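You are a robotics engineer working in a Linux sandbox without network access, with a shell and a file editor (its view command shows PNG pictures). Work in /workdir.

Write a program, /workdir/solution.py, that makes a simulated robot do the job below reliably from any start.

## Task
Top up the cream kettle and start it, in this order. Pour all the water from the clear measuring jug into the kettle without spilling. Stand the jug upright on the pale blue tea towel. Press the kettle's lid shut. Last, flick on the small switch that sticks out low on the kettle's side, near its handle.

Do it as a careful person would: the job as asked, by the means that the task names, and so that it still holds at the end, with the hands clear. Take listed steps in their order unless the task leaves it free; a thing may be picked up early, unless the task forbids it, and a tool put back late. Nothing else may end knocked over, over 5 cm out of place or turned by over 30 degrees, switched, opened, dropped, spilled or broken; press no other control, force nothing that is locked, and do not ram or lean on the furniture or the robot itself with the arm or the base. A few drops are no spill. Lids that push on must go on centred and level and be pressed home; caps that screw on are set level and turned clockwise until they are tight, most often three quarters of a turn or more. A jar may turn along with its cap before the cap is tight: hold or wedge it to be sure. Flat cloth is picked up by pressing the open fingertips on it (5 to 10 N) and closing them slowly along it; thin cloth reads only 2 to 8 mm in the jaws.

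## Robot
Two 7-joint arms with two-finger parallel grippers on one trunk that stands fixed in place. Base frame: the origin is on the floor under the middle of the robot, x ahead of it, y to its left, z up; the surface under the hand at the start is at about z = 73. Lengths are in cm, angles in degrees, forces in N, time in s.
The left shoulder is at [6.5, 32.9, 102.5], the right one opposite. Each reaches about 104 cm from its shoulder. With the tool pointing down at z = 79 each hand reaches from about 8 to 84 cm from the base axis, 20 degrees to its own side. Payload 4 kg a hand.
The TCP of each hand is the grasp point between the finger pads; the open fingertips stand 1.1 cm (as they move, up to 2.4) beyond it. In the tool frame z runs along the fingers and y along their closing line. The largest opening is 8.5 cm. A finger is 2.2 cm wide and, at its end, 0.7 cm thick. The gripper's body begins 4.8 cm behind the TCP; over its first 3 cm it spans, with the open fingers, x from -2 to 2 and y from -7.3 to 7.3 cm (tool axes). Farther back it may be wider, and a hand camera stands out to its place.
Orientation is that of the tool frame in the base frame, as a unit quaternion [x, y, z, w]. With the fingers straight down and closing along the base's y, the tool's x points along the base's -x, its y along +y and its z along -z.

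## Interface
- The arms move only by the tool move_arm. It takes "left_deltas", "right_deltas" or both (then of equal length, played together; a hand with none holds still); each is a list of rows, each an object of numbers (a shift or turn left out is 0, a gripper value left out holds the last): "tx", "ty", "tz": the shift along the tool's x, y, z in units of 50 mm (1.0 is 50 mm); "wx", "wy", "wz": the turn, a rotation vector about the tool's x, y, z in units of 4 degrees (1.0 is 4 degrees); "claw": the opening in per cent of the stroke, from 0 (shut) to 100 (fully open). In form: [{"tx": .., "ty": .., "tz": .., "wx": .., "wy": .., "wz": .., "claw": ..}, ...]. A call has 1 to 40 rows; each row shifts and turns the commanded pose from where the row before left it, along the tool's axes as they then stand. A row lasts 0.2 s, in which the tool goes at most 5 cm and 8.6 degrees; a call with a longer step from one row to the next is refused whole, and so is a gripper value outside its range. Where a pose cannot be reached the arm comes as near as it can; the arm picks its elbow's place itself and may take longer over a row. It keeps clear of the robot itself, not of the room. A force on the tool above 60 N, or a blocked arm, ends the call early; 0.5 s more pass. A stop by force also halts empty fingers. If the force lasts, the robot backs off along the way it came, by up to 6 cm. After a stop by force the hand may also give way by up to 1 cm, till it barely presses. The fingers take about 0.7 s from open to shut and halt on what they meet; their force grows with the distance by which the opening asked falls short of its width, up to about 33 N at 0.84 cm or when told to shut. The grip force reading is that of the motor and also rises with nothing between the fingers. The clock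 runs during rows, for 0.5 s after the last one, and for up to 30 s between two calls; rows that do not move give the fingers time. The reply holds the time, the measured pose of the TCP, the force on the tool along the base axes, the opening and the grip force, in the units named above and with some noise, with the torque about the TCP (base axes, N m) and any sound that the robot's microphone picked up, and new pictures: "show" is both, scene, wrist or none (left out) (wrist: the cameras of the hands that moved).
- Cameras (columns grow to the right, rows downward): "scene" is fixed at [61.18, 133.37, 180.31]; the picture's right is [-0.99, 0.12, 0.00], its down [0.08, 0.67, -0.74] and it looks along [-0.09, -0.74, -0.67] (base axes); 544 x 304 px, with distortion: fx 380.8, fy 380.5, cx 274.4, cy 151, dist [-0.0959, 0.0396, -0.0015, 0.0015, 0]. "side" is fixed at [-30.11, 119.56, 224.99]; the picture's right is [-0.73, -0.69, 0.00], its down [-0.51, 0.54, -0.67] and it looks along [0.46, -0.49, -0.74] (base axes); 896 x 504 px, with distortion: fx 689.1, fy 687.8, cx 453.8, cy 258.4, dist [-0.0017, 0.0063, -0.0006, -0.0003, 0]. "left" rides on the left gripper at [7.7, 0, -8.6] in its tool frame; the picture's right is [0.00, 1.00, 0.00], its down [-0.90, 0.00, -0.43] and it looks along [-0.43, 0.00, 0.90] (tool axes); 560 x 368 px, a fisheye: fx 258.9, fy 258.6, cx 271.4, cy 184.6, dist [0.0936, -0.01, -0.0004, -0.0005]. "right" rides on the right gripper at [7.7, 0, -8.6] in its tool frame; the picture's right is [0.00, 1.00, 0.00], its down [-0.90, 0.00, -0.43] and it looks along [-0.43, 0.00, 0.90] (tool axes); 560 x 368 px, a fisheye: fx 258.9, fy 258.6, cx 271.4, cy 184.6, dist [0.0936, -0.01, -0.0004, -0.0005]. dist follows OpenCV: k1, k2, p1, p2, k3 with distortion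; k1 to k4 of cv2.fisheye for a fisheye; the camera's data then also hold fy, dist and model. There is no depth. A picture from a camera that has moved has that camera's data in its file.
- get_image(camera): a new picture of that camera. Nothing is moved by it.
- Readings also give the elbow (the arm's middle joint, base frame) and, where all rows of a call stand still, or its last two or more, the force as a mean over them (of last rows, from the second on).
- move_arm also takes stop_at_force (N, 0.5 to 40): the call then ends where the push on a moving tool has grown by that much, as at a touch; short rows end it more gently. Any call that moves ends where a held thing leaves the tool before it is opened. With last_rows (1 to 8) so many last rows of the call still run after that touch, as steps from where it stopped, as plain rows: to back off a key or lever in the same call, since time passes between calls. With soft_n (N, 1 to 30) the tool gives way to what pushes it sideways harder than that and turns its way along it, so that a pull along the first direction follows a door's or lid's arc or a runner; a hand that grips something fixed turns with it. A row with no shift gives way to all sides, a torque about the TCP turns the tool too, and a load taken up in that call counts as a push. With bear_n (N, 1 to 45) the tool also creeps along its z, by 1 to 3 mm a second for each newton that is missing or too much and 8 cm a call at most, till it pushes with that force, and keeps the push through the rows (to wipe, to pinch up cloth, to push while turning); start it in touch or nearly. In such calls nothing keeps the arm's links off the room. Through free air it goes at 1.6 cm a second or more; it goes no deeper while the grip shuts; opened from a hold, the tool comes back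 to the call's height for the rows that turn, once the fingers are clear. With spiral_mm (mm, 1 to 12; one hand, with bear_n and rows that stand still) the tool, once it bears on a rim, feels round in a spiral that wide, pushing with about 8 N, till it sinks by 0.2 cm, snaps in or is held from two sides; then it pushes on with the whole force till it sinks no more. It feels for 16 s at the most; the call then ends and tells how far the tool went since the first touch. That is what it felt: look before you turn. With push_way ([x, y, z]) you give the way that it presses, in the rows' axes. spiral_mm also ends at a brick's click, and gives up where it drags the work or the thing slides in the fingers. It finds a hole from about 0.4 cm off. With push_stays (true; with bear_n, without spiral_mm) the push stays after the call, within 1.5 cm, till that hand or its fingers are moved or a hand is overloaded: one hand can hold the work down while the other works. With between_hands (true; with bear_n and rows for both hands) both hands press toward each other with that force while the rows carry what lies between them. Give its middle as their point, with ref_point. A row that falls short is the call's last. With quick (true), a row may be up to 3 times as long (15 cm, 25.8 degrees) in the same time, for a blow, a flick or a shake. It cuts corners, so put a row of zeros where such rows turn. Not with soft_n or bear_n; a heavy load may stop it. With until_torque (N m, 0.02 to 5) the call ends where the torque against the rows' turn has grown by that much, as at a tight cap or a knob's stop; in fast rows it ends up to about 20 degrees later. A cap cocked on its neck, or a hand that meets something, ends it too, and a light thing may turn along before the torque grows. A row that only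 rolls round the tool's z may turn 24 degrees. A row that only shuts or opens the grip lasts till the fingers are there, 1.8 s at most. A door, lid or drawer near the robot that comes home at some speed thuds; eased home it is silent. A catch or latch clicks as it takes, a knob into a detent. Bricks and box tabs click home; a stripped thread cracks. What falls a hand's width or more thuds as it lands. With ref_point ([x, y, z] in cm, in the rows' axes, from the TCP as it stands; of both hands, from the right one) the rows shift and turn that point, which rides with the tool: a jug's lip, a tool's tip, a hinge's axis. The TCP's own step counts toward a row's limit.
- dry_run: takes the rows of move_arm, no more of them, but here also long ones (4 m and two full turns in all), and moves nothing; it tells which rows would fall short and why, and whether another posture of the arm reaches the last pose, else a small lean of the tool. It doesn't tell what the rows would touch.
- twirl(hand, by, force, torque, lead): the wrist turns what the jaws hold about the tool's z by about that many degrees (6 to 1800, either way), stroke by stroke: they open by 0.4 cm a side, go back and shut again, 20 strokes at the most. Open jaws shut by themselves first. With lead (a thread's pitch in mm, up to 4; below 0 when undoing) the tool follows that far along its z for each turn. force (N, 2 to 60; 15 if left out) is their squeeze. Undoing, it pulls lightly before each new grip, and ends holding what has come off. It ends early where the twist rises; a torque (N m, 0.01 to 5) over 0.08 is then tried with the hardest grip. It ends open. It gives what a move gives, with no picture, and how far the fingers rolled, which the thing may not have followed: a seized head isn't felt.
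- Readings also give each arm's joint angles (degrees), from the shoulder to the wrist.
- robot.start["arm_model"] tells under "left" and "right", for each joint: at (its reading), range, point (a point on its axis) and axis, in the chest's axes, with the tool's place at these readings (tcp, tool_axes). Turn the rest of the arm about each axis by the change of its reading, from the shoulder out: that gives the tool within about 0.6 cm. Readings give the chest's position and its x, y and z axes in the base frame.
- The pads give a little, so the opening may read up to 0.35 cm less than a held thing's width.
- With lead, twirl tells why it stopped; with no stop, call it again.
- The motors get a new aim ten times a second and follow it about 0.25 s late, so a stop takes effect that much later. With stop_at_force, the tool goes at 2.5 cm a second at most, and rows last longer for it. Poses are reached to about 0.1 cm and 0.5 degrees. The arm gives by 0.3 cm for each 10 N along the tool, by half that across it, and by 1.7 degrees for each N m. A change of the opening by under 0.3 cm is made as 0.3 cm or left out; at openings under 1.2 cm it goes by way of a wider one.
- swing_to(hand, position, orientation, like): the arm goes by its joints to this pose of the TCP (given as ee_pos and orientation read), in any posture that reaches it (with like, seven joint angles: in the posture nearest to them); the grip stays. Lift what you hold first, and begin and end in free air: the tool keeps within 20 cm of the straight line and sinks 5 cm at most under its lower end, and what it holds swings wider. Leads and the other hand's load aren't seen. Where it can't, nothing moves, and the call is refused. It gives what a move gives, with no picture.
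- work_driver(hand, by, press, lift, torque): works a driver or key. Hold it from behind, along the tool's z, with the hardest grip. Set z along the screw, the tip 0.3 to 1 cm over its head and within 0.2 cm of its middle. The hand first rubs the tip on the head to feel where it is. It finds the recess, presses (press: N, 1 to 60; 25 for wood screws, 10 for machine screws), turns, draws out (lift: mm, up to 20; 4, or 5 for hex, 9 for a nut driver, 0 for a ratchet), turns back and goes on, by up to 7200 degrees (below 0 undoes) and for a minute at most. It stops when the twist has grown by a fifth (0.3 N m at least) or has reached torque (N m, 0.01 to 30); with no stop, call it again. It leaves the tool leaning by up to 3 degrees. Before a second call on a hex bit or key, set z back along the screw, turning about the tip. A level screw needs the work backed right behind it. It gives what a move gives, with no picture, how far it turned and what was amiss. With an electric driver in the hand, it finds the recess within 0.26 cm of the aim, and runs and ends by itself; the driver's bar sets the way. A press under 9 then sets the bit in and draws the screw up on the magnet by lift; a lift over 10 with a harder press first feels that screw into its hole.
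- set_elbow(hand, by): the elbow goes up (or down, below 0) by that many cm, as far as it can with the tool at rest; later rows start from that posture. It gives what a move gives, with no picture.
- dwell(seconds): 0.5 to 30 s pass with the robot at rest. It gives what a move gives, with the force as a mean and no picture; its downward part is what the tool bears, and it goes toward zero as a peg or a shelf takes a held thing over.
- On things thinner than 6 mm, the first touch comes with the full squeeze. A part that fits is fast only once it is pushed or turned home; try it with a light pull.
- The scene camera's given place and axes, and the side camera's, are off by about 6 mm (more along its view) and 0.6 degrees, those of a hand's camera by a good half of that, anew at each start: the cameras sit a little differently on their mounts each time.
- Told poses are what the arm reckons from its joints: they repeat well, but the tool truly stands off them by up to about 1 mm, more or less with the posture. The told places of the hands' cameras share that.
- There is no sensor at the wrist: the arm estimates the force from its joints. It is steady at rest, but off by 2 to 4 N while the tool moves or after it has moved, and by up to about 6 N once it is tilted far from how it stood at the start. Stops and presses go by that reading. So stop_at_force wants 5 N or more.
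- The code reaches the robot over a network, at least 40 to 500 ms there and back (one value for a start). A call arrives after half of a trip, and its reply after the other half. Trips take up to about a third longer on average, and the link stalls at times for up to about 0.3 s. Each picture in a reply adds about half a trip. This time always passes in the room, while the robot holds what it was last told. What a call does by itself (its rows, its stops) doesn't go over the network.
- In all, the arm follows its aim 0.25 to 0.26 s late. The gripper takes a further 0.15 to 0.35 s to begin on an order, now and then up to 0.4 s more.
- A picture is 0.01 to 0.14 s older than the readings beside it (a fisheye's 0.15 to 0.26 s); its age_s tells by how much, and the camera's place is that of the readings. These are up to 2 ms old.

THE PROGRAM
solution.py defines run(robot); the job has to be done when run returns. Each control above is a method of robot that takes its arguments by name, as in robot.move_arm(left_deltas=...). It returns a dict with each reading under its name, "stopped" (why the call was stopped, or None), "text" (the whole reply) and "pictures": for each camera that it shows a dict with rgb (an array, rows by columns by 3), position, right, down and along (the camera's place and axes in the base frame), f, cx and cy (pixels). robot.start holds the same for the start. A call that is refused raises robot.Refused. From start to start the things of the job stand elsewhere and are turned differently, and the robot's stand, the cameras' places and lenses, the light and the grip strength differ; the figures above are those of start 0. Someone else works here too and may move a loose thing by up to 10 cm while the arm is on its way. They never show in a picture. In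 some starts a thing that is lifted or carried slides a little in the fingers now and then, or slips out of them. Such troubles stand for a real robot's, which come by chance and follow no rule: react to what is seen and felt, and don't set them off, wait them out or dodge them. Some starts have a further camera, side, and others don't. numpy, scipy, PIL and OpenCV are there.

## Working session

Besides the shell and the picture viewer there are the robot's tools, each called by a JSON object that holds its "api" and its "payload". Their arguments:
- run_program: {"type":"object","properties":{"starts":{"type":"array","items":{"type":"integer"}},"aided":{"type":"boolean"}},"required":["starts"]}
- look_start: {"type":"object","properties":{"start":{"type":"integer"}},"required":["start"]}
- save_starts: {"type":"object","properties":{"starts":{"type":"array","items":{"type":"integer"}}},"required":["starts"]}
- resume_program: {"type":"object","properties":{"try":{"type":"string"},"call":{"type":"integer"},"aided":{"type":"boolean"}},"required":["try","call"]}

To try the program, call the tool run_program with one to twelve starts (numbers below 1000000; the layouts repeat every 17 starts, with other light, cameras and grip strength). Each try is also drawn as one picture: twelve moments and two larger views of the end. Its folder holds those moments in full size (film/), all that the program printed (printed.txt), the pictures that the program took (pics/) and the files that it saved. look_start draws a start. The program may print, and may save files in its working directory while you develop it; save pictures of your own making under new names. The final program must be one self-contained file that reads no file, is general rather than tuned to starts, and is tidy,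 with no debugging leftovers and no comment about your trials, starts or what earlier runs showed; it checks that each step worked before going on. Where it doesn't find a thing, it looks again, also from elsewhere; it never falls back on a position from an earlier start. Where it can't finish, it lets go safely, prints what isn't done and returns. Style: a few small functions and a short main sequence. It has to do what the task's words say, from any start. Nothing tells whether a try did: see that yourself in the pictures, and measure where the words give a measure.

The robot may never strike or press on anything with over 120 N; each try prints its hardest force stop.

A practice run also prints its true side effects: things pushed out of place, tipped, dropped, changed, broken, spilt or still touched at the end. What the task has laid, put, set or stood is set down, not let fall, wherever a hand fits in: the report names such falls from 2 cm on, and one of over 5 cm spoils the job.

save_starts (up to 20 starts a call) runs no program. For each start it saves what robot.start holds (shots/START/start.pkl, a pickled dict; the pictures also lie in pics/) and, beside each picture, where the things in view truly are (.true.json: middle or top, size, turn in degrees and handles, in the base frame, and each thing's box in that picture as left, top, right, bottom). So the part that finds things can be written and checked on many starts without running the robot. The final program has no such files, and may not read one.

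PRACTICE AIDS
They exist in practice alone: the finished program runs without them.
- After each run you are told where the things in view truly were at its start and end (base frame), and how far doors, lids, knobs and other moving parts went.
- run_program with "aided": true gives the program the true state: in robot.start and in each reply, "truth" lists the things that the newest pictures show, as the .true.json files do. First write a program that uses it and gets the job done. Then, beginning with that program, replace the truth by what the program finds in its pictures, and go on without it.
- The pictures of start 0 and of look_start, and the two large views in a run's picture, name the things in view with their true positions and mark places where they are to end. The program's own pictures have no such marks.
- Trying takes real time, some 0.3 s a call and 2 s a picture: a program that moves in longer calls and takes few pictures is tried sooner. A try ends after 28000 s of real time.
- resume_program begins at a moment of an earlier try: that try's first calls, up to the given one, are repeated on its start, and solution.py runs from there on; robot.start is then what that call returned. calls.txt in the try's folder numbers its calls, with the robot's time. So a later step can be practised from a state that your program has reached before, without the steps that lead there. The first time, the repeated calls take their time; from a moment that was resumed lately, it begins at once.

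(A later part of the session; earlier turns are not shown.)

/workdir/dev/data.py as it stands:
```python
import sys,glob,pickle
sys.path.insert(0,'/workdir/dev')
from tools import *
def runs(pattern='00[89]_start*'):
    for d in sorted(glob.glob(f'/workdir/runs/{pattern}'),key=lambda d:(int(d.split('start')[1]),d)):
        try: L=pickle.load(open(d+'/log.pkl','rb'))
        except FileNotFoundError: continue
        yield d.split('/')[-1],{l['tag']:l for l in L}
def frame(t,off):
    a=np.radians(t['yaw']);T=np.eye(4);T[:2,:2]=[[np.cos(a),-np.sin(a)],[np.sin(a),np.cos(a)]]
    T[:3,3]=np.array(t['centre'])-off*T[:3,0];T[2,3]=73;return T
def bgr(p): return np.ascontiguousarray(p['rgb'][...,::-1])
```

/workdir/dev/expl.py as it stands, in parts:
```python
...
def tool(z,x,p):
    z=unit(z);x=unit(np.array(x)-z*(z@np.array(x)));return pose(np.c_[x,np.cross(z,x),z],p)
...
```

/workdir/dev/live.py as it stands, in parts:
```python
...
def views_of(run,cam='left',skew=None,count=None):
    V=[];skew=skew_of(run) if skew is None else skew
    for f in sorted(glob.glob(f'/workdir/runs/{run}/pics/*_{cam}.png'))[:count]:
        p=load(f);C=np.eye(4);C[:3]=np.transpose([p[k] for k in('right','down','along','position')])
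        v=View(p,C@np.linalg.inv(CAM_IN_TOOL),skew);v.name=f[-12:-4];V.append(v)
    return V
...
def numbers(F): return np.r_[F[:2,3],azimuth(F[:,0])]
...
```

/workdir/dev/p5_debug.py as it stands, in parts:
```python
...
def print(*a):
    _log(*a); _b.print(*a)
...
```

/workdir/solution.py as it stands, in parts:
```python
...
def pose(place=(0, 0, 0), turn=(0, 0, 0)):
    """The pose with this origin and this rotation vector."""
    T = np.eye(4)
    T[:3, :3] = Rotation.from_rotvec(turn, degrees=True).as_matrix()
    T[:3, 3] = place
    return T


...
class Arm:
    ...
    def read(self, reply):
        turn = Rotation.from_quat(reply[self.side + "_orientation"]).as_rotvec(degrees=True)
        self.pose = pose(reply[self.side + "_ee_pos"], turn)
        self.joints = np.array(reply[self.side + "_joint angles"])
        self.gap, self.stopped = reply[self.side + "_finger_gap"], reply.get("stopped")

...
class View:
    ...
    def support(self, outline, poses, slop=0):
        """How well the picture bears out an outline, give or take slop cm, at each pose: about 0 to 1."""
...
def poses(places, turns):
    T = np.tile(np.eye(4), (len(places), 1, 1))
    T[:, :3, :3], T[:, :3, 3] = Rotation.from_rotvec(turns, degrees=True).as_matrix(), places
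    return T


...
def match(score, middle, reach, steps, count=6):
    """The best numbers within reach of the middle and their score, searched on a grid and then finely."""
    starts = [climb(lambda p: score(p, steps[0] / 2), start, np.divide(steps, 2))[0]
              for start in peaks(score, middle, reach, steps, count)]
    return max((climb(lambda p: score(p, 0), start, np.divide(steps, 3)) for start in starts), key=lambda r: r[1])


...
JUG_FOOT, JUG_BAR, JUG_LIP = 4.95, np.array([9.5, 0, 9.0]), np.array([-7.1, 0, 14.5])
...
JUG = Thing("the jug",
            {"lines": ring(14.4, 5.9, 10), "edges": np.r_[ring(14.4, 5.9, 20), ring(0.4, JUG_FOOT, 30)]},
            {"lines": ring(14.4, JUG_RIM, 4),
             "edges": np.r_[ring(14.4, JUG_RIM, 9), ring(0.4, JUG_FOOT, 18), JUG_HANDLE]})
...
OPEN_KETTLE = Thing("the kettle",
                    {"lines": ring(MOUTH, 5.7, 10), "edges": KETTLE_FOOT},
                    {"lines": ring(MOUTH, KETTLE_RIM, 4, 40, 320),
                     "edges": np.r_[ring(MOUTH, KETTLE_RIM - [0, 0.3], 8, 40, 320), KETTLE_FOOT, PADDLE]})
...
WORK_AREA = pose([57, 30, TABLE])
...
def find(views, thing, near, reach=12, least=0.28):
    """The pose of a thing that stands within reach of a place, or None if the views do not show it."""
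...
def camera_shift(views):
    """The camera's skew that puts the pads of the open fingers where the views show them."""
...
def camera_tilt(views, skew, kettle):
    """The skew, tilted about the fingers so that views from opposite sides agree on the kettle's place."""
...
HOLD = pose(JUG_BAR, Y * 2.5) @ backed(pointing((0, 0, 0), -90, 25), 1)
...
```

{"api": "run_program", "payload": {"starts": [1755,1756,1757,1758,1759,48213,90377,305561,612004,777780]}}

```text
start 1755: the program ran to its end; ended at 241 s after 86 calls; force stops 0; side effects: none; picture: runs/016_start1755/film.png
truly, at the start (base frame, cm): measuring jug middle [48.7, 65.7, 80.2], turned 65.0 degrees; kettle middle [72.0, 55.6, 84.4], turned -90.0 degrees; tea towel middle [49.9, -20.1, 73.1], its own corners [[62.8, -2.1, 73.1], [33.0, -7.1, 73.1], [37.5, -37.2, 73.1], [67.3, -32.1, 73.1]], 100% lying open; kettle lid middle [72.1, 53.4, 100.2], turned to 82.0 degrees (shut 0.0, open 82.0); kettle switch middle [62.4, 53.2, 76.8], turned to 0.0 degrees (shut 0.0, open 14.0); mug middle [45.0, 43.1, 77.7], turned 180.0 degrees
truly, at the end (base frame, cm): measuring jug middle [50.9, -19.4, 80.3], turned 19.0 degrees; kettle middle [72.0, 55.6, 84.4], turned -90.0 degrees; tea towel middle [49.9, -20.1, 73.1], its own corners [[62.8, -2.1, 73.1], [33.0, -7.1, 73.1], [37.5, -37.2, 73.1], [67.3, -32.1, 73.1]], 100% lying open; kettle lid middle [72.1, 58.4, 94.5], turned to -0.0 degrees (shut 0.0, open 82.0); kettle switch middle [62.5, 53.3, 75.8], turned to 14.0 degrees (shut 0.0, open 14.0); mug middle [45.0, 43.1, 77.7], turned 180.0 degrees; mug middle [60.0, 33.1, 77.7], turned -100.0 degrees; flask cup middle [80.0, 25.0, 96.2], turned -90.0 degrees; mug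 middle [42.0, 26.1, 77.7], turned -140.0 degrees; kettle base middle [72.0, 58.8, 74.1], turned -90.0 degrees; vacuum flask middle [80.0, 25.0, 85.6], turned -90.0 degrees
truly, parts that move: kettle lid turns from 0 (shut) to 82 (open) degrees: 82 at the start, -0 to 82 on the way, -0 at the end; kettle switch turns from 0 (shut) to 14 (open) degrees: 0 at the start, 0 to 14 on the way, 14 at the end; floor fan vanes turns from 0 (shut) to 180 (open) degrees: 0 at the start, 0 to 0 on the way, 0 at the end
Done: the kettle is topped up, shut and switched on, and the jug stands on the towel.

start 1756: the program ran to its end; ended at 262 s after 88 calls; force stops 0; side effects: none; picture: runs/016_start1756/film.png
truly, at the start (base frame, cm): measuring jug middle [38.9, 54.9, 80.2], turned -136.0 degrees; kettle middle [72.0, 50.6, 84.4], turned -90.0 degrees; tea towel middle [49.9, -25.1, 73.1], its own corners [[62.8, -7.1, 73.1], [33.0, -12.1, 73.1], [37.5, -42.2, 73.1], [67.3, -37.1, 73.1]], 100% lying open; kettle lid middle [72.1, 48.4, 100.2], turned to 82.0 degrees (shut 0.0, open 82.0); kettle switch middle [62.4, 48.2, 76.8], turned to 0.0 degrees (shut 0.0, open 14.0); mug middle [38.0, 13.0, 77.7], turned -140.0 degrees; mug middle [41.1, 30.0, 77.7], turned 180.0 degrees
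truly, at the end (base frame, cm): measuring jug middle [50.4, -23.6, 80.3], turned 19.0 degrees; kettle middle [72.0, 50.6, 84.4], turned -90.0 degrees; tea towel middle [49.9, -25.1, 73.1], its own corners [[62.8, -7.1, 73.1], [33.0, -12.1, 73.1], [37.5, -42.2, 73.1], [67.3, -37.1, 73.1]], 100% lying open; kettle lid middle [72.1, 53.4, 94.5], turned to -0.0 degrees (shut 0.0, open 82.0); kettle switch middle [62.5, 48.3, 75.9], turned to 14.0 degrees (shut 0.0, open 14.0); mug middle [41.1, 30.0, 77.7], turned 180.0 degrees; flask cup middle [80.0, 20.0, 96.2], turned -90.0 degrees; mug middle [56.1, 20.0, 77.7], turned -100.0 degrees; kettle base middle [72.0, 53.8, 74.1], turned -90.0 degrees; vacuum flask middle [80.0, 20.0, 85.6], turned -90.0 degrees
truly, parts that move: kettle lid turns from 0 (shut) to 82 (open) degrees: 82 at the start, -0 to 82 on the way, -0 at the end; kettle switch turns from 0 (shut) to 14 (open) degrees: 0 at the start, 0 to 14 on the way, 14 at the end; floor fan vanes turns from 0 (shut) to 180 (open) degrees: 0 at the start, 0 to 0 on the way, 0 at the end
Done: the kettle is topped up, shut and switched on, and the jug stands on the towel.

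start 1757: the program ran to its end; ended at 248 s after 88 calls; force stops 0; side effects: none; picture: runs/016_start1757/film.png
truly, at the start (base frame, cm): measuring jug middle [54.5, 62.4, 80.2], turned 118.0 degrees; kettle middle [77.0, 50.6, 84.4], turned -90.0 degrees; tea towel middle [54.9, -25.1, 73.1], its own corners [[67.8, -7.1, 73.1], [38.0, -12.1, 73.1], [42.5, -42.2, 73.1], [72.3, -37.1, 73.1]], 100% lying open; kettle lid middle [77.1, 48.4, 100.2], turned to 82.0 degrees (shut 0.0, open 82.0); kettle switch middle [67.4, 48.2, 76.8], turned to 0.0 degrees (shut 0.0, open 14.0); mug middle [37.7, 13.0, 77.7], turned -140.0 degrees
truly, at the end (base frame, cm): measuring jug middle [55.7, -25.0, 80.3], turned 22.0 degrees; kettle middle [77.0, 50.6, 84.4], turned -90.0 degrees; tea towel middle [54.9, -25.1, 73.1], its own corners [[67.8, -7.1, 73.1], [38.0, -12.1, 73.1], [42.5, -42.2, 73.1], [72.3, -37.1, 73.1]], 100% lying open; kettle lid middle [77.1, 53.4, 94.5], turned to -0.0 degrees (shut 0.0, open 82.0); kettle switch middle [67.5, 48.3, 75.8], turned to 14.0 degrees (shut 0.0, open 14.0); flask cup middle [85.0, 20.0, 96.2], turned -90.0 degrees; mug middle [40.7, 30.0, 77.7], turned 180.0 degrees; mug middle [55.7, 20.0, 77.7], turned -100.0 degrees; kettle base middle [77.0, 53.8, 74.1], turned -90.0 degrees; vacuum flask middle [85.0, 20.0, 85.6], turned -90.0 degrees
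truly, parts that move: kettle lid turns from 0 (shut) to 82 (open) degrees: 82 at the start, -0 to 82 on the way, -0 at the end; kettle switch turns from 0 (shut) to 14 (open) degrees: 0 at the start, 0 to 14 on the way, 14 at the end; floor fan vanes turns from 0 (shut) to 180 (open) degrees: 0 at the start, 0 to 0 on the way, 0 at the end
Done: the kettle is topped up, shut and switched on, and the jug stands on the towel.

start 1758: the program ran to its end; ended at 261 s after 85 calls; force stops 0; side effects: none; picture: runs/016_start1758/film.png
truly, at the start (base frame, cm): measuring jug middle [34.0, 51.1, 80.2], turned 4.0 degrees; kettle middle [72.0, 50.6, 84.4], turned -90.0 degrees; tea towel middle [49.9, -25.1, 73.1], its own corners [[62.8, -7.1, 73.1], [33.0, -12.1, 73.1], [37.5, -42.2, 73.1], [67.3, -37.1, 73.1]], 100% lying open; kettle lid middle [72.1, 48.4, 100.2], turned to 82.0 degrees (shut 0.0, open 82.0); kettle switch middle [62.4, 48.2, 76.8], turned to 0.0 degrees (shut 0.0, open 14.0); mug middle [42.0, 3.1, 77.7], turned -140.0 degrees
truly, at the end (base frame, cm): measuring jug middle [50.8, -24.1, 80.3], turned 19.0 degrees; kettle middle [72.0, 50.6, 84.4], turned -90.0 degrees; tea towel middle [49.9, -25.1, 73.1], its own corners [[62.8, -7.1, 73.1], [33.0, -12.1, 73.1], [37.5, -42.2, 73.1], [67.3, -37.1, 73.1]], 100% lying open; kettle lid middle [72.1, 53.4, 94.5], turned to -0.0 degrees (shut 0.0, open 82.0); kettle switch middle [62.5, 48.3, 75.8], turned to 14.0 degrees (shut 0.0, open 14.0); flask cup middle [80.0, 20.0, 96.2], turned -90.0 degrees; mug middle [45.0, 20.1, 77.7], turned 180.0 degrees; kettle base middle [72.0, 53.8, 74.1], turned -90.0 degrees; vacuum flask middle [80.0, 20.0, 85.6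], turned -90.0 degrees
truly, parts that move: kettle lid turns from 0 (shut) to 82 (open) degrees: 82 at the start, -0 to 82 on the way, -0 at the end; kettle switch turns from 0 (shut) to 14 (open) degrees: 0 at the start, 0 to 14 on the way, 14 at the end
Done: the kettle is topped up, shut and switched on, and the jug stands on the towel.

start 1759: the program ran to its end; ended at 237 s after 89 calls; force stops 0; side effects: none; picture: runs/016_start1759/film.png
truly, at the start (base frame, cm): measuring jug middle [35.9, 61.8, 80.2], turned 156.0 degrees; kettle middle [72.0, 50.6, 84.4], turned -90.0 degrees; tea towel middle [49.9, -25.1, 73.1], its own corners [[62.8, -7.1, 73.1], [33.0, -12.1, 73.1], [37.5, -42.2, 73.1], [67.3, -37.1, 73.1]], 100% lying open; kettle lid middle [72.1, 48.4, 100.2], turned to 82.0 degrees (shut 0.0, open 82.0); kettle switch middle [62.4, 48.2, 76.8], turned to 0.0 degrees (shut 0.0, open 14.0)
truly, at the end (base frame, cm): measuring jug middle [50.8, -24.9, 80.3], turned 17.0 degrees; kettle middle [72.0, 50.6, 84.4], turned -90.0 degrees; tea towel middle [49.9, -25.1, 73.1], its own corners [[62.8, -7.1, 73.1], [33.0, -12.1, 73.1], [37.5, -42.2, 73.1], [67.3, -37.1, 73.1]], 100% lying open; kettle lid middle [72.1, 53.4, 94.5], turned to -0.0 degrees (shut 0.0, open 82.0); kettle switch middle [62.5, 48.3, 75.8], turned to 14.0 degrees (shut 0.0, open 14.0); mug middle [45.0, 41.5, 77.7], turned 180.0 degrees; mug middle [60.0, 31.4, 77.7], turned -100.0 degrees; flask cup middle [80.0, 20.0, 96.2], turned -90.0 degrees; mug middle [42.0, 24.4, 77.7], turned -140.0 degrees; kettle base middle [72.0, 53.8, 74.1], turned -90.0 degrees; vacuum flask middle [80.0, 20.0, 85.6], turned -90.0 degrees
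truly, parts that move: kettle lid turns from 0 (shut) to 82 (open) degrees: 82 at the start, -0 to 82 on the way, -0 at the end; kettle switch turns from 0 (shut) to 14 (open) degrees: 0 at the start, 0 to 14 on the way, 14 at the end; floor fan vanes turns from 0 (shut) to 180 (open) degrees: 0 at the start, 0 to 0 on the way, 0 at the end
Done: the kettle is topped up, shut and switched on, and the jug stands on the towel.

start 48213: the program ran to its end; ended at 275 s after 89 calls; force stops 0; side effects: none; picture: runs/016_start48213/film.png
truly, at the start (base frame, cm): measuring jug middle [46.8, 54.9, 80.2], turned -171.0 degrees; kettle middle [72.0, 50.6, 84.4], turned -90.0 degrees; tea towel middle [49.9, -25.1, 73.1], its own corners [[62.8, -7.1, 73.1], [33.0, -12.1, 73.1], [37.5, -42.2, 73.1], [67.3, -37.1, 73.1]], 100% lying open; kettle lid middle [72.1, 48.4, 100.2], turned to 82.0 degrees (shut 0.0, open 82.0); kettle switch middle [62.4, 48.2, 76.8], turned to 0.0 degrees (shut 0.0, open 14.0); flask cup middle [80.0, 20.0, 96.2], turned -90.0 degrees; mug middle [34.0, 13.0, 77.7], turned -140.0 degrees
truly, at the end (base frame, cm): measuring jug middle [51.6, -24.6, 80.3], turned 20.0 degrees; kettle middle [72.0, 50.6, 84.4], turned -90.0 degrees; tea towel middle [49.9, -25.1, 73.1], its own corners [[62.8, -7.1, 73.1], [33.0, -12.1, 73.1], [37.5, -42.2, 73.1], [67.3, -37.1, 73.1]], 100% lying open; kettle lid middle [72.1, 53.4, 94.5], turned to -0.0 degrees (shut 0.0, open 82.0); kettle switch middle [62.5, 48.3, 75.8], turned to 14.0 degrees (shut 0.0, open 14.0); flask cup middle [80.0, 20.0, 96.2], turned -90.0 degrees; mug middle [37.0, 30.0, 77.7], turned 180.0 degrees; mug middle [52.1, 20.0, 77.7], turned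 -100.0 degrees; kettle base middle [72.0, 53.8, 74.1], turned -90.0 degrees; vacuum flask middle [80.0, 20.0, 85.6], turned -90.0 degrees
truly, parts that move: kettle lid turns from 0 (shut) to 82 (open) degrees: 82 at the start, -0 to 82 on the way, -0 at the end; kettle switch turns from 0 (shut) to 14 (open) degrees: 0 at the start, 0 to 14 on the way, 14 at the end; floor fan vanes turns from 0 (shut) to 180 (open) degrees: 0 at the start, 0 to 0 on the way, 0 at the end
Done: the kettle is topped up, shut and switched on, and the jug stands on the towel.

start 90377: the program ran to its end; ended at 271 s after 89 calls; force stops 0; side effects: none; picture: runs/016_start90377/film.png
truly, at the start (base frame, cm): measuring jug middle [38.9, 54.9, 80.2], turned -136.0 degrees; kettle middle [72.0, 50.6, 84.4], turned -90.0 degrees; tea towel middle [49.9, -25.1, 73.1], its own corners [[62.8, -7.1, 73.1], [33.0, -12.1, 73.1], [37.5, -42.2, 73.1], [67.3, -37.1, 73.1]], 100% lying open; kettle lid middle [72.1, 48.4, 100.2], turned to 82.0 degrees (shut 0.0, open 82.0); kettle switch middle [62.4, 48.2, 76.8], turned to 0.0 degrees (shut 0.0, open 14.0); mug middle [41.1, 30.0, 77.7], turned 180.0 degrees
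truly, at the end (base frame, cm): measuring jug middle [50.6, -24.5, 80.3], turned 18.0 degrees; kettle middle [72.0, 50.6, 84.4], turned -90.0 degrees; tea towel middle [50.0, -25.3, 73.1], its own corners [[62.7, -7.4, 73.1], [33.2, -12.3, 73.1], [37.4, -42.2, 73.1], [67.3, -37.2, 73.1]], 100% lying open; kettle lid middle [72.1, 53.4, 94.5], turned to -0.0 degrees (shut 0.0, open 82.0); kettle switch middle [62.5, 48.3, 75.8], turned to 14.0 degrees (shut 0.0, open 14.0); mug middle [41.1, 30.0, 77.7], turned 180.0 degrees; flask cup middle [80.0, 20.0, 96.2], turned -90.0 degrees; mug middle [56.1, 20.0, 77.7], turned -100.0 degrees; kettle base middle [72.0, 53.8, 74.1], turned -90.0 degrees; vacuum flask middle [80.0, 20.0, 85.6], turned -90.0 degrees
truly, parts that move: kettle lid turns from 0 (shut) to 82 (open) degrees: 82 at the start, -0 to 82 on the way, -0 at the end; kettle switch turns from 0 (shut) to 14 (open) degrees: 0 at the start, 0 to 14 on the way, 14 at the end
Done: the kettle is topped up, shut and switched on, and the jug stands on the towel.

start 305561: the program ran to its end; ended at 243 s after 89 calls; force stops 0; side effects: none; picture: runs/016_start305561/film.png
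truly, at the start (base frame, cm): measuring jug middle [43.9, 66.7, 80.2], turned -167.0 degrees; kettle middle [72.0, 55.6, 84.4], turned -90.0 degrees; tea towel middle [49.9, -20.1, 73.1], its own corners [[62.8, -2.1, 73.1], [33.0, -7.1, 73.1], [37.5, -37.2, 73.1], [67.3, -32.1, 73.1]], 100% lying open; kettle lid middle [72.1, 53.4, 100.2], turned to 82.0 degrees (shut 0.0, open 82.0); kettle switch middle [62.4, 53.2, 76.8], turned to 0.0 degrees (shut 0.0, open 14.0)
truly, at the end (base frame, cm): measuring jug middle [50.6, -19.6, 80.3], turned 20.0 degrees; kettle middle [72.0, 55.6, 84.4], turned -90.0 degrees; tea towel middle [49.9, -20.1, 73.1], its own corners [[62.8, -2.1, 73.1], [33.0, -7.1, 73.1], [37.5, -37.2, 73.1], [67.3, -32.1, 73.1]], 100% lying open; kettle lid middle [72.1, 58.4, 94.5], turned to -0.0 degrees (shut 0.0, open 82.0); kettle switch middle [62.5, 53.3, 75.8], turned to 14.0 degrees (shut 0.0, open 14.0); mug middle [40.6, 35.0, 77.7], turned 180.0 degrees; flask cup middle [80.0, 25.0, 96.2], turned -90.0 degrees; mug middle [55.6, 25.0, 77.7], turned -100.0 degrees; kettle base middle [72.0, 58.8, 74.1], turned -90.0 degrees; vacuum flask middle [80.0, 25.0, 85.6], turned -90.0 degrees
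truly, parts that move: kettle lid turns from 0 (shut) to 82 (open) degrees: 82 at the start, -0 to 82 on the way, -0 at the end; kettle switch turns from 0 (shut) to 14 (open) degrees: 0 at the start, 0 to 14 on the way, 14 at the end; floor fan vanes turns from 0 (shut) to 180 (open) degrees: 0 at the start, 0 to 0 on the way, 0 at the end
Done: the kettle is topped up, shut and switched on, and the jug stands on the towel.

start 612004: the program ran to its end; ended at 259 s after 89 calls; force stops 0; side effects: none; picture: runs/016_start612004/film.png
truly, at the start (base frame, cm): measuring jug middle [48.7, 65.7, 80.2], turned 65.0 degrees; kettle middle [72.0, 55.6, 84.4], turned -90.0 degrees; tea towel middle [49.9, -20.1, 73.1], its own corners [[62.8, -2.1, 73.1], [33.0, -7.1, 73.1], [37.5, -37.2, 73.1], [67.3, -32.1, 73.1]], 100% lying open; kettle lid middle [72.1, 53.4, 100.2], turned to 82.0 degrees (shut 0.0, open 82.0); kettle switch middle [62.4, 53.2, 76.8], turned to 0.0 degrees (shut 0.0, open 14.0); mug middle [45.0, 43.1, 77.7], turned 180.0 degrees
truly, at the end (base frame, cm): measuring jug middle [51.9, -19.6, 80.3], turned 21.0 degrees; kettle middle [72.0, 55.6, 84.4], turned -90.0 degrees; tea towel middle [49.9, -20.1, 73.1], its own corners [[62.8, -2.1, 73.1], [33.0, -7.1, 73.1], [37.5, -37.2, 73.1], [67.3, -32.1, 73.1]], 100% lying open; kettle lid middle [72.1, 58.4, 94.5], turned to -0.0 degrees (shut 0.0, open 82.0); kettle switch middle [62.5, 53.3, 75.8], turned to 14.0 degrees (shut 0.0, open 14.0); mug middle [45.0, 43.1, 77.7], turned 180.0 degrees; mug middle [60.0, 33.1, 77.7], turned -100.0 degrees; flask cup middle [80.0, 25.0, 96.2], turned -90.0 degrees; mug middle [42.0, 26.1, 77.7], turned -140.0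 degrees; kettle base middle [72.0, 58.8, 74.1], turned -90.0 degrees; vacuum flask middle [80.0, 25.0, 85.6], turned -90.0 degrees
truly, parts that move: kettle lid turns from 0 (shut) to 82 (open) degrees: 82 at the start, -0 to 82 on the way, -0 at the end; kettle switch turns from 0 (shut) to 14 (open) degrees: 0 at the start, 0 to 14 on the way, 14 at the end; floor fan vanes turns from 0 (shut) to 180 (open) degrees: 0 at the start, 0 to 0 on the way, 0 at the end
Done: the kettle is topped up, shut and switched on, and the jug stands on the towel.

start 777780: the program ran to its end; ended at 255 s after 89 calls; force stops 0; side effects: none; picture: runs/016_start777780/film.png
truly, at the start (base frame, cm): measuring jug middle [30.4, 40.7, 80.2], turned 111.0 degrees; kettle middle [67.0, 50.6, 84.4], turned -90.0 degrees; tea towel middle [44.9, -25.1, 73.1], its own corners [[57.8, -7.1, 73.1], [28.0, -12.1, 73.1], [32.5, -42.1, 73.1], [62.3, -37.1, 73.1]], 100% lying open; kettle lid middle [67.1, 48.4, 100.2], turned to 82.0 degrees (shut 0.0, open 82.0); kettle switch middle [57.4, 48.2, 76.8], turned to 0.0 degrees (shut 0.0, open 14.0); mug middle [37.0, 4.1, 77.7], turned -140.0 degrees
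truly, at the end (base frame, cm): measuring jug middle [45.0, -25.0, 80.3], turned 15.0 degrees; kettle middle [67.0, 50.6, 84.4], turned -90.0 degrees; tea towel middle [44.9, -25.1, 73.1], its own corners [[57.8, -7.1, 73.1], [28.0, -12.1, 73.1], [32.5, -42.1, 73.1], [62.3, -37.1, 73.1]], 100% lying open; kettle lid middle [67.1, 53.4, 94.5], turned to -0.0 degrees (shut 0.0, open 82.0); kettle switch middle [57.5, 48.3, 75.8], turned to 14.0 degrees (shut 0.0, open 14.0); flask cup middle [75.0, 20.0, 96.2], turned -90.0 degrees; mug middle [40.0, 21.2, 77.7], turned 180.0 degrees; kettle base middle [67.0, 53.8, 74.1], turned -90.0 degrees; vacuum flask middle [75.0, 20.0, 85.6], turned -90.0 degrees; mug middle [55.0, 11.1, 77.7], turned -100.0 degrees
truly, parts that move: kettle lid turns from 0 (shut) to 82 (open) degrees: 82 at the start, -0 to 82 on the way, -0 at the end; kettle switch turns from 0 (shut) to 14 (open) degrees: 0 at the start, 0 to 14 on the way, 14 at the end
Done: the kettle is topped up, shut and switched on, and the jug stands on the towel.
```

View /workdir/runs/016_start90377/film.png

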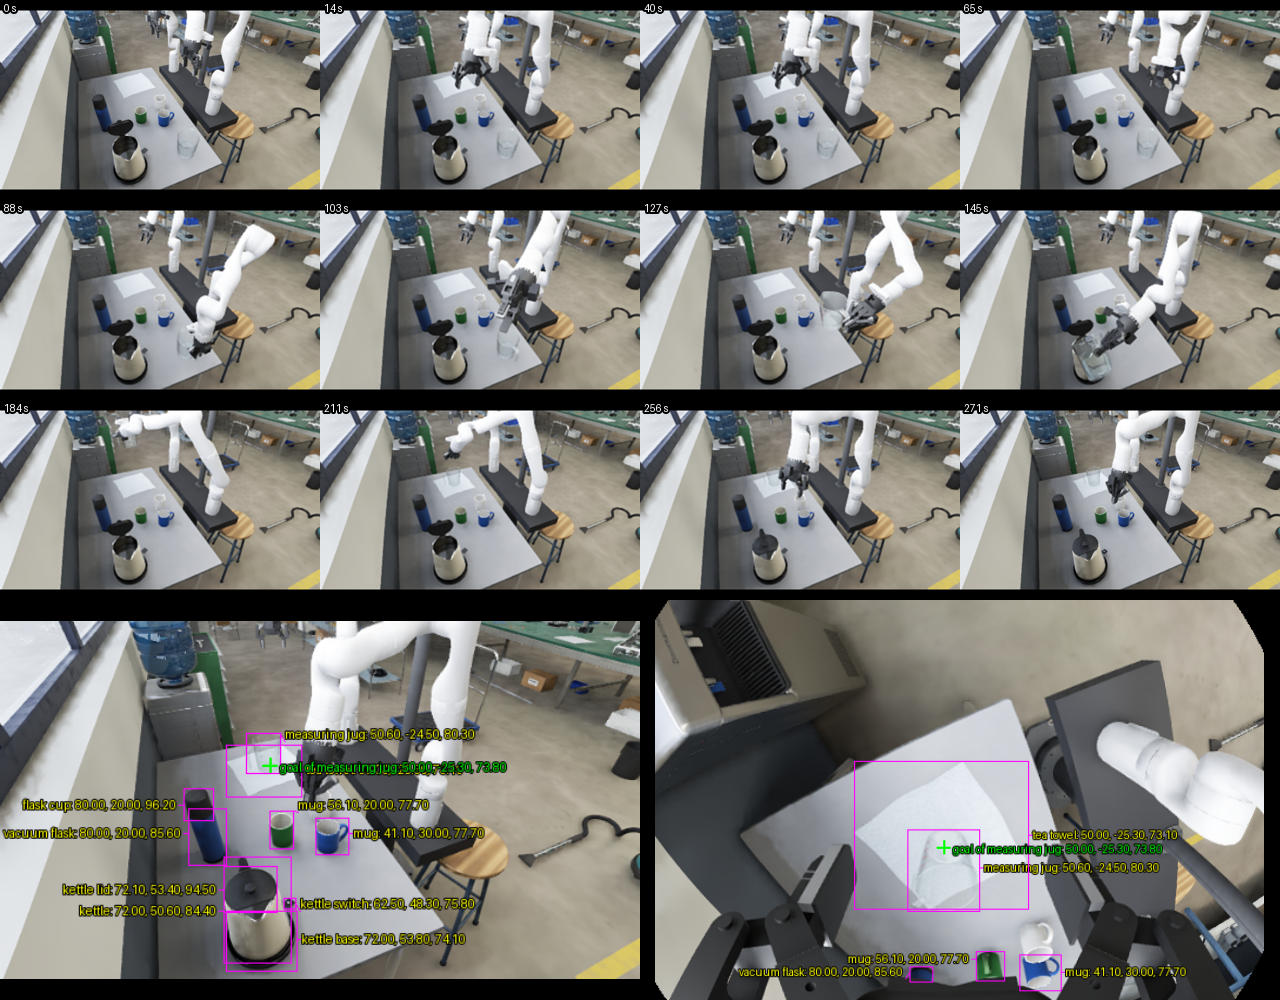

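```bash
cd /workdir && cat dev/live.py | head -80; ls runs/016_start90377 runs/016_start90377/pics; cat runs/016_start90377/calls.txt | cut -c1-160; sed -n 385,476p solution.py
```

```text
"""final.py + loaders for the pictures of un-aided runs"""
import sys,re,ast;sys.path.insert(0,'/workdir/dev')
from data import *
exec(open('/workdir/final.py').read())
np.set_printoptions(linewidth=200,suppress=True,precision=2)
_l=next(runs())[1]['over1'];_v=View(_l['pic'],_l['tool'],np.eye(4));CAM_IN_TOOL=np.linalg.inv(_l['tool'])@_v.camera
def skew_of(run):
    m=re.search(r'skew (\[.*\])',open(f'/workdir/runs/{run}/out.txt').read());p=ast.literal_eval(m[1]);return pose(p[:3],p[3:])
def views_of(run,cam='left',skew=None,count=None):
    V=[];skew=skew_of(run) if skew is None else skew
    for f in sorted(glob.glob(f'/workdir/runs/{run}/pics/*_{cam}.png'))[:count]:
        p=load(f);C=np.eye(4);C[:3]=np.transpose([p[k] for k in('right','down','along','position')])
        v=View(p,C@np.linalg.inv(CAM_IN_TOOL),skew);v.name=f[-12:-4];V.append(v)
    return V
def overlay(v,outline,T,box=None,s=1,gain=None):
    pts=np.concatenate([apply(T,p.mean(1)) for p in outline.values()]);at=v.pixels(pts)
    if box is None: box=(0,0,*v.picture['rgb'].shape[1::-1])
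    return crop(v.picture,box,s,False,gain,[(np.c_[at.real,at.imag],(0,0,255))])
def numbers(F): return np.r_[F[:2,3],azimuth(F[:,0])]
TRUE={int(n.split('start')[1]):(frame(L['over1']['last']['measuring jug'],1.5),frame(L['over1']['last']['kettle'],3.2)) for n,L in runs()}
def true_of(run): return TRUE[int(run.split('start')[1])%17]
runs/016_start90377:
calls.txt
film
film.png
pics
printed.txt
solution.py

runs/016_start90377/pics:
000_left.json
000_left.png
000_right.json
000_right.png
000_scene.json
000_scene.png
000_side.json
000_side.png
004_left.json
004_left.png
008_left.json
008_left.png
011_left.json
011_left.png
014_left.json
014_left.png
017_left.json
017_left.png
019_left.json
019_left.png
023_left.json
023_left.png
026_left.json
026_left.png
034_left.json
034_left.png
044_left.json
044_left.png
046_left.json
046_left.png
054_left.json
054_left.png
055_left.json
055_left.png
058_left.json
058_left.png
067_left.json
067_left.png
068_right.json
068_right.png
075_left.json
075_left.png
083_left.json
083_left.png
094_left.json
094_left.png
102_left.json
102_left.png
103_left.json
103_left.png
107_left.json
107_left.png
113_left.json
113_left.png
1 8.5 s swing_to
2 13.3 s swing_to
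3 13.6 s get_image
4 23.9 s swing_to
5 24.2 s get_image
6 29.3 s swing_to
7 29.7 s get_image
8 39.9 s swing_to
9 40.3 s get_image
10 45.9 s swing_to
11 46.3 s get_image
12 49.0 s swing_to
13 49.4 s get_image
14 64.5 s swing_to
15 66.2 s move_arm
16 66.5 s get_image
17 69.5 s move_arm
18 69.8 s get_image
19 77.4 s move_arm
20 80.6 s move_arm
21 87.7 s move_arm
22 90.3 s move_arm
23 92.0 s move_arm
24 92.3 s get_image
25 95.7 s move_arm
26 99.3 s swing_to
27 103.0 s swing_to
28 106.5 s swing_to
29 110.0 s swing_to
30 111.5 s move_arm
31 111.8 s get_image
32 115.4 s move_arm
33 115.7 s get_image
34 119.0 s move_arm
35 122.1 s move_arm
36 123.9 s move_arm
37 127.4 s move_arm
38 130.4 s move_arm
39 130.8 s get_image
40 132.2 s get_image
41 137.4 s move_arm
42 137.8 s get_image
43 144.7 s move_arm
44 151.5 s move_arm
45 159.4 s move_arm
46 168.2 s move_arm
47 169.3 s move_arm
48 169.6 s get_image
49 170.2 s get_image
50 175.0 s swing_to
51 183.9 s move_arm
52 184.9 s move_arm
53 187.2 s move_arm
54 190.5 s set_elbow
55 190.8 s get_image
56 193.4 s move_arm
57 198.5 s move_arm
58 201.3 s move_arm
59 202.8 s move_arm
60 205.6 s move_arm
61 206.6 s move_arm
62 207.0 s get_image
63 211.3 s move_arm
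64 212.7 s move_arm
65 215.4 s swing_to
66 218.8 s swing_to
67 222.5 s swing_to
68 225.2 s swing_to
69 226.2 s move_arm
70 229.1 s move_arm
71 229.4 s get_image
72 232.4 s move_arm
73 233.8 s move_arm
74 239.3 s move_arm
75 241.7 s move_arm
76 243.1 s move_arm
77 244.8 s move_arm
78 245.1 s get_image
79 246.3 s get_image
80 255.7 s swing_to
81 257.5 s move_arm
82 257.8 s get_image
83 260.7 s move_arm
84 262.3 s move_arm
85 265.4 s move_arm
86 266.4 s move_arm
87 267.9 s move_arm
88 268.2 s get_image
89 270.9 s move_arm
def both_sides(*pieces):
    return np.concatenate([*pieces, *(part * [1, -1, 1] for part in pieces)])


FINGER_PADS = {"edges": both_sides(polyline([0.95, 4.47, 1], [0.95, 4.47, -2.48], [0.95, 5.01, -2.48], [0.95, 5.01, 1],
                                            [0.95, 4.19, 1], [-0.95, 4.19, 1], [-0.95, 4.19, -2.48]))}

JUG_FOOT, JUG_BAR, JUG_LIP = 4.95, np.array([9.5, 0, 9.0]), np.array([-7.1, 0, 14.5])
JUG_RIM = [(0, 7.02), (4, 6.96), (10, 6.66), (16, 6.31), (21, 6.15), (27, 5.97), (33, 5.87)]
JUG_HANDLE = both_sides(polyline([6.3, 1, 13.4], [8.8, 1, 13.4], step=0.2), polyline([10, 1, 11], [10, 1, 4], step=0.7))
JUG = Thing("the jug",
            {"lines": ring(14.4, 5.9, 10), "edges": np.r_[ring(14.4, 5.9, 20), ring(0.4, JUG_FOOT, 30)]},
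            {"lines": ring(14.4, JUG_RIM, 4),
             "edges": np.r_[ring(14.4, JUG_RIM, 9), ring(0.4, JUG_FOOT, 18), JUG_HANDLE]})

MOUTH, HINGE, KNOB = 21.2, np.array([6.2, 0, 21.5]), np.array([-7.45, 0, 2.6])  # the knob from the hinge
SWITCH = pose(11.3 * heading(-60) + 4.2 * Z, -60 * Z)
KETTLE_RIM = np.array([(0, 7.9), (5, 7.7), (12, 7.1), (20, 6.45), (30, 5.95), (42, 5.72), (50, 5.7)])
KETTLE_FOOT = ring(3.25, 7.9, 10)
PADDLE = apply(SWITCH, both_sides(polyline([-1.5, 1.2, -0.3], [1.25, 1.2, -0.3], [1.25, 0, -0.3])))
BARE_RIM = {"lines": both_sides(ring(MOUTH, 5.7, 6, 50, 130))}
OPEN_KETTLE = Thing("the kettle",
                    {"lines": ring(MOUTH, 5.7, 10), "edges": KETTLE_FOOT},
                    {"lines": ring(MOUTH, KETTLE_RIM, 4, 40, 320),
                     "edges": np.r_[ring(MOUTH, KETTLE_RIM - [0, 0.3], 8, 40, 320), KETTLE_FOOT, PADDLE]})
SHUT_KETTLE = Thing("the kettle",
                    {"edges": np.r_[ring(MOUTH, 5.9, 10), KETTLE_FOOT]},
                    {"lines": ring(MOUTH, KETTLE_RIM, 4, 140, 220),
                     "edges": np.r_[ring(MOUTH, 5.9, 4, -130, 130), KETTLE_FOOT, PADDLE]})

# Two rows of points inside each of the towel's hems and two outside.
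TOWEL_HEMS = np.array([[apply(pose(turn=Z * turn), grid([offset], span(12, 2), [0])) for offset in (11, 13.6, 16.4, 19)]
                       for turn in (0, 90, 180, 270)])

WORK_AREA = pose([57, 30, TABLE])
LOOKOUTS = [pointing([58, 48, 120], 15, 75, 90), pointing([58, 48, 120], 15, 75, -90),
            viewpoint(np.array([40, 56, 87]), 35, 103, 45), viewpoint(np.array([34, 47, 87]), 35, 92, 43)]
RIGHT_LOOKOUTS = [viewpoint(np.array([x, y, TABLE]), course, dip, 50)
                  for x, y, course, dip in ((40, -22, 10, 92), (48, -30, 0, 85), (40, -8, 30, 85), (36, -30, -10, 100))]


def find(views, thing, near, reach=12, least=0.28):
    """The pose of a thing that stands within reach of a place, or None if the views do not show it."""
    def score(outline):
        return lambda numbers, slop: np.mean([view.support(outline, on_table(numbers), slop) for view in views], 0)
    expected = np.r_[near[:2, 3], azimuth(near[:, 0])]
    fits = [match(score(thing.outline), expected, [0.9, 0.9, 6], [0.3, 0.3, 2])]
    fits += [match(score(thing.outline), spot, [0.4, 0.4, 180], [0.4, 0.4, 4])
             for spot in peaks(score(thing.rings), expected, [reach, reach, 0], [0.5, 0.5, 1], 4)]
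    numbers, support = max(fits, key=lambda fit: fit[1])
    return on_table(numbers[None])[0] if support > least else None


def camera_shift(views):
    """The camera's skew that puts the pads of the open fingers where the views show them."""
    def skews(numbers):
        return poses(numbers[:, :3] @ SIGHT_AXES, numbers[:, 3:] * SIGHT_AXES[2])

    def score(numbers, slop):
        return np.mean([view.support(FINGER_PADS, view.tool @ skews(numbers), slop) for view in views], 0)
    numbers, _ = match(score, np.zeros(4), [1.2, 1.2, 1.6, 0], [0.12, 0.12, 0.4, 0.6])
    return skews(numbers[None])[0]


def camera_tilt(views, skew, kettle):
    """The skew, tilted about the fingers so that views from opposite sides agree on the kettle's place."""
    def skews(numbers):
        return skew @ poses(0 * numbers[:, :3], numbers[:, :2] @ SIGHT_AXES[:2])

    def score(numbers, slop):
        places = poses(numbers[:, 2:] @ [X, Y], 0 * numbers[:, :3]) @ kettle
        seeming = [view.tool @ skews(numbers) @ np.linalg.inv(view.tool) @ places for view in views]
        return np.mean([view.support(OPEN_KETTLE.outline, T, slop) for view, T in zip(views, seeming)], 0)
    numbers, support = match(score, np.zeros(4), [1.2, 1.2, 1.6, 1.6], [0.4] * 4)
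    return skews(numbers[None])[0] if support > 0.4 else skew


def calibrate(arm):
    """Find how the left camera sits off its told place."""
    views = [arm.look_from(LOOKOUTS[1]), arm.look_from(LOOKOUTS[0])]
    skew, kettle = camera_shift(views), find(views[:1], OPEN_KETTLE, WORK_AREA, 46)
    arm.skew = skew if kettle is None else camera_tilt(views, skew, kettle)


def survey(arm, *things):
    """Look over the table with the empty left hand, from new places as long as a thing is missing."""
    for turn in (0, -15, 10, -35):
        views = [arm.look_from(pose(SHOULDER, Z * turn) @ pose(-SHOULDER) @ lookout) for lookout in LOOKOUTS]
        found = [find(views, thing, WORK_AREA, 46, 0.22) for thing in things]
        missing = [thing.name for thing, place in zip(things, found) if place is None]
        if not missing:
            return found
```

```bash
cd /workdir && cat > dev/slips.py <<'EOF'
import sys;sys.path.insert(0,'/workdir/dev')
from live import *
from multiprocessing import Pool
import os
def slid(numbers):
    return poses(JUG_BAR + numbers[:, :2] @ [Y, Z], numbers[:, 2:] * X) @ pose(-JUG_BAR)
def one(run):
    V=views_of(run,skew=np.eye(4))
    cal=V[1:3]
    skew,kettle=camera_shift(cal),find(cal[:1],OPEN_KETTLE,WORK_AREA,46)
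    if kettle is not None: skew=camera_tilt(cal,skew,kettle)
    V=views_of(run,skew=skew)
    calls=[l.split() for l in open(f'/workdir/runs/{run}/calls.txt')]
    n_el=[i for i,c in enumerate(calls) if c[3]=='set_elbow'][0]
    before=sum(c[3]=='get_image' for c in calls[:n_el])-1   # one of them is the right camera's
    out=[]
    # V[0] is the start picture; V[before] after pour, V[before-1] before pour, V[before-2] in_hand, V[before+1] at set-down
    for k in (before-2,before-1,before,before+1):
        v=V[k];jug=v.tool@np.linalg.inv(HOLD)
        n,s=match(lambda p,slop:v.support(JUG.outline,jug@slid(p),slop),np.array([0,-0.8,10]),[1.5,1.8,22],[0.3,0.3,2])
        out.append(f"{v.name[:3]} {n[2]:5.1f}deg dz{n[1]:5.2f} s{s:.2f}")
    return run+' | '+' | '.join(out)+' | '+open(f'/workdir/runs/{run}/printed.txt').read().strip()[:30]
if __name__=='__main__':
    R=sorted(os.path.basename(p) for p in glob.glob('/workdir/runs/01[56]_*'))
    with Pool(4) as P:
        for r in P.imap(one,R): print(r,flush=True)
EOF
OMP_NUM_THREADS=1 timeout 550 python3 dev/slips.py; md5sum runs/01[56]_*/solution.py solution.py | awk '{print $1}' | sort | uniq -c
```

```text
015_start1743 | 054   0.6deg dz-0.03 s0.46 | 057  -0.2deg dz 0.06 s0.30 | 065   1.0deg dz 0.05 s0.34 | 072   0.8deg dz 0.03 s0.45 | Done: the kettle is topped up,
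015_start1744 | 053   0.0deg dz-0.02 s0.54 | 056   0.6deg dz-0.03 s0.43 | 065   0.4deg dz 0.02 s0.47 | 073  -0.1deg dz-0.03 s0.48 | Done: the kettle is topped up,
015_start1745 | 052   0.8deg dz 0.12 s0.42 | 055   1.2deg dz-0.04 s0.32 | 064   3.2deg dz-0.74 s0.38 | 071   5.9deg dz-0.94 s0.44 | Done: the kettle is topped up,
015_start1746 | 052   0.8deg dz-0.28 s0.45 | 055   1.7deg dz-0.79 s0.31 | 064   8.9deg dz-1.16 s0.36 | 071  12.6deg dz-1.40 s0.48 | Done: the kettle is topped up,
015_start1747 | 053   1.3deg dz 0.02 s0.40 | 056   1.7deg dz 0.07 s0.29 | 065   0.1deg dz 0.04 s0.32 | 073  -0.3deg dz 0.01 s0.40 | Done: the kettle is topped up,
015_start1748 | 054   0.3deg dz 0.09 s0.48 | 057   1.2deg dz 0.12 s0.27 | 066   1.0deg dz 0.12 s0.29 | 074   0.1deg dz 0.10 s0.47 | Done: the kettle is topped up,
015_start1749 | 053   0.4deg dz 0.06 s0.51 | 056   1.4deg dz 0.07 s0.34 | 065   0.7deg dz 0.07 s0.40 | 073   2.9deg dz-0.73 s0.49 | Done: the kettle is topped up,
015_start1750 | 037   0.5deg dz 0.12 s0.47 | 040   0.7deg dz 0.07 s0.33 | 050   4.5deg dz-0.89 s0.37 | 058   9.0deg dz-1.04 s0.47 | Done: the kettle is topped up,
015_start1751 | 053   0.5deg dz 0.02 s0.45 | 056   0.8deg dz 0.11 s0.32 | 065   0.5deg dz 0.09 s0.34 | 073   0.1deg dz 0.06 s0.40 | Done: the kettle is topped up,
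015_start1752 | 053   0.2deg dz-0.03 s0.43 | 056  -0.3deg dz 0.07 s0.27 | 065   1.2deg dz-0.00 s0.32 | 073   0.2deg dz-0.03 s0.42 | Done: the kettle is topped up,
015_start1753 | 053   0.5deg dz 0.07 s0.46 | 056   1.2deg dz 0.11 s0.36 | 065   2.0deg dz-0.34 s0.39 | 072   1.6deg dz-0.32 s0.47 | Done: the kettle is topped up,
015_start1754 | 053   0.3deg dz 0.20 s0.47 | 056   0.4deg dz 0.24 s0.35 | 064  -0.1deg dz 0.24 s0.36 | 072  -0.7deg dz 0.23 s0.48 | Done: the kettle is topped up,
016_start1755 | 053   0.6deg dz 0.01 s0.51 | 056   1.4deg dz-0.05 s0.34 | 065   1.2deg dz-0.08 s0.37 | 073   3.8deg dz-0.94 s0.49 | Done: the kettle is topped up,
016_start1756 | 053   2.3deg dz-0.46 s0.43 | 056   2.7deg dz-0.40 s0.27 | 064   2.3deg dz-0.43 s0.32 | 071   7.5deg dz-0.97 s0.41 | Done: the kettle is topped up,
016_start1757 | 054   1.6deg dz-0.65 s0.47 | 056   1.0deg dz-0.54 s0.32 | 065   2.2deg dz-0.58 s0.37 | 072   2.5deg dz-0.78 s0.47 | Done: the kettle is topped up,
016_start1758 | 055  -0.3deg dz-0.06 s0.44 | 058   4.2deg dz-0.66 s0.27 | 067  -0.7deg dz-0.79 s0.32 | 074   3.0deg dz-0.92 s0.41 | Done: the kettle is topped up,
016_start1759 | 052   0.5deg dz-0.09 s0.42 | 055   1.0deg dz-0.02 s0.26 | 064   0.8deg dz-0.03 s0.29 | 072   0.2deg dz-0.03 s0.43 | Done: the kettle is topped up,
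016_start305561 | 052   2.8deg dz-0.70 s0.46 | 055   3.8deg dz-0.62 s0.32 | 064   2.8deg dz-0.61 s0.35 | 072   2.2deg dz-0.66 s0.44 | Done: the kettle is topped up,
016_start48213 | 054   0.7deg dz-0.21 s0.36 | 057   2.1deg dz-0.09 s0.29 | 065   3.0deg dz-0.59 s0.32 | 073  11.2deg dz-1.11 s0.44 | Done: the kettle is topped up,
016_start612004 | 054   0.3deg dz 0.12 s0.52 | 057   1.0deg dz 0.11 s0.38 | 066   0.2deg dz 0.08 s0.38 | 074   0.2deg dz 0.10 s0.50 | Done: the kettle is topped up,
016_start777780 | 054   1.8deg dz-0.21 s0.51 | 057   2.3deg dz-0.12 s0.41 | 066   1.8deg dz-0.16 s0.43 | 074   6.4deg dz-0.93 s0.48 | Done: the kettle is topped up,
016_start90377 | 055   8.1deg dz-1.06 s0.47 | 058   8.4deg dz-1.14 s0.35 | 067  14.8deg dz-1.49 s0.32 | 075  17.8deg dz-1.59 s0.50 | Done: the kettle is topped up,
     23 aaec1fcc1e9a890668609b708f736ea4
```

```bash
cd /workdir && python3 - <<'EOF'
from PIL import Image, ImageDraw
rows=[('016_start90377',['058','067','075','113']),('015_start1746',['055','064','071',None]),('016_start48213',['057','065','073',None])]
import glob
W,H=420,276
im=Image.new('RGB',(4*W,3*H))
for r,(run,ks) in enumerate(rows):
    for c,k in enumerate(ks):
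        f=f'runs/{run}/pics/{k}_left.png' if k else sorted(glob.glob(f'runs/{run}/pics/*_left.png'))[-1]
        p=Image.open(f).convert('RGB').resize((W,H),Image.LANCZOS)
        ImageDraw.Draw(p).text((4,4),run[4:]+' '+['before pour','after pour','before set-down','switch'][c],fill=(255,255,0))
        im.paste(p,(c*W,r*H))
im.save('dev/final_check.png')
EOF
python3 -m pyflakes solution.py 2>/dev/null; grep -n "open(\|pickle\|truth\|imwrite\|\.save" solution.py
```

```text
(no output)
```

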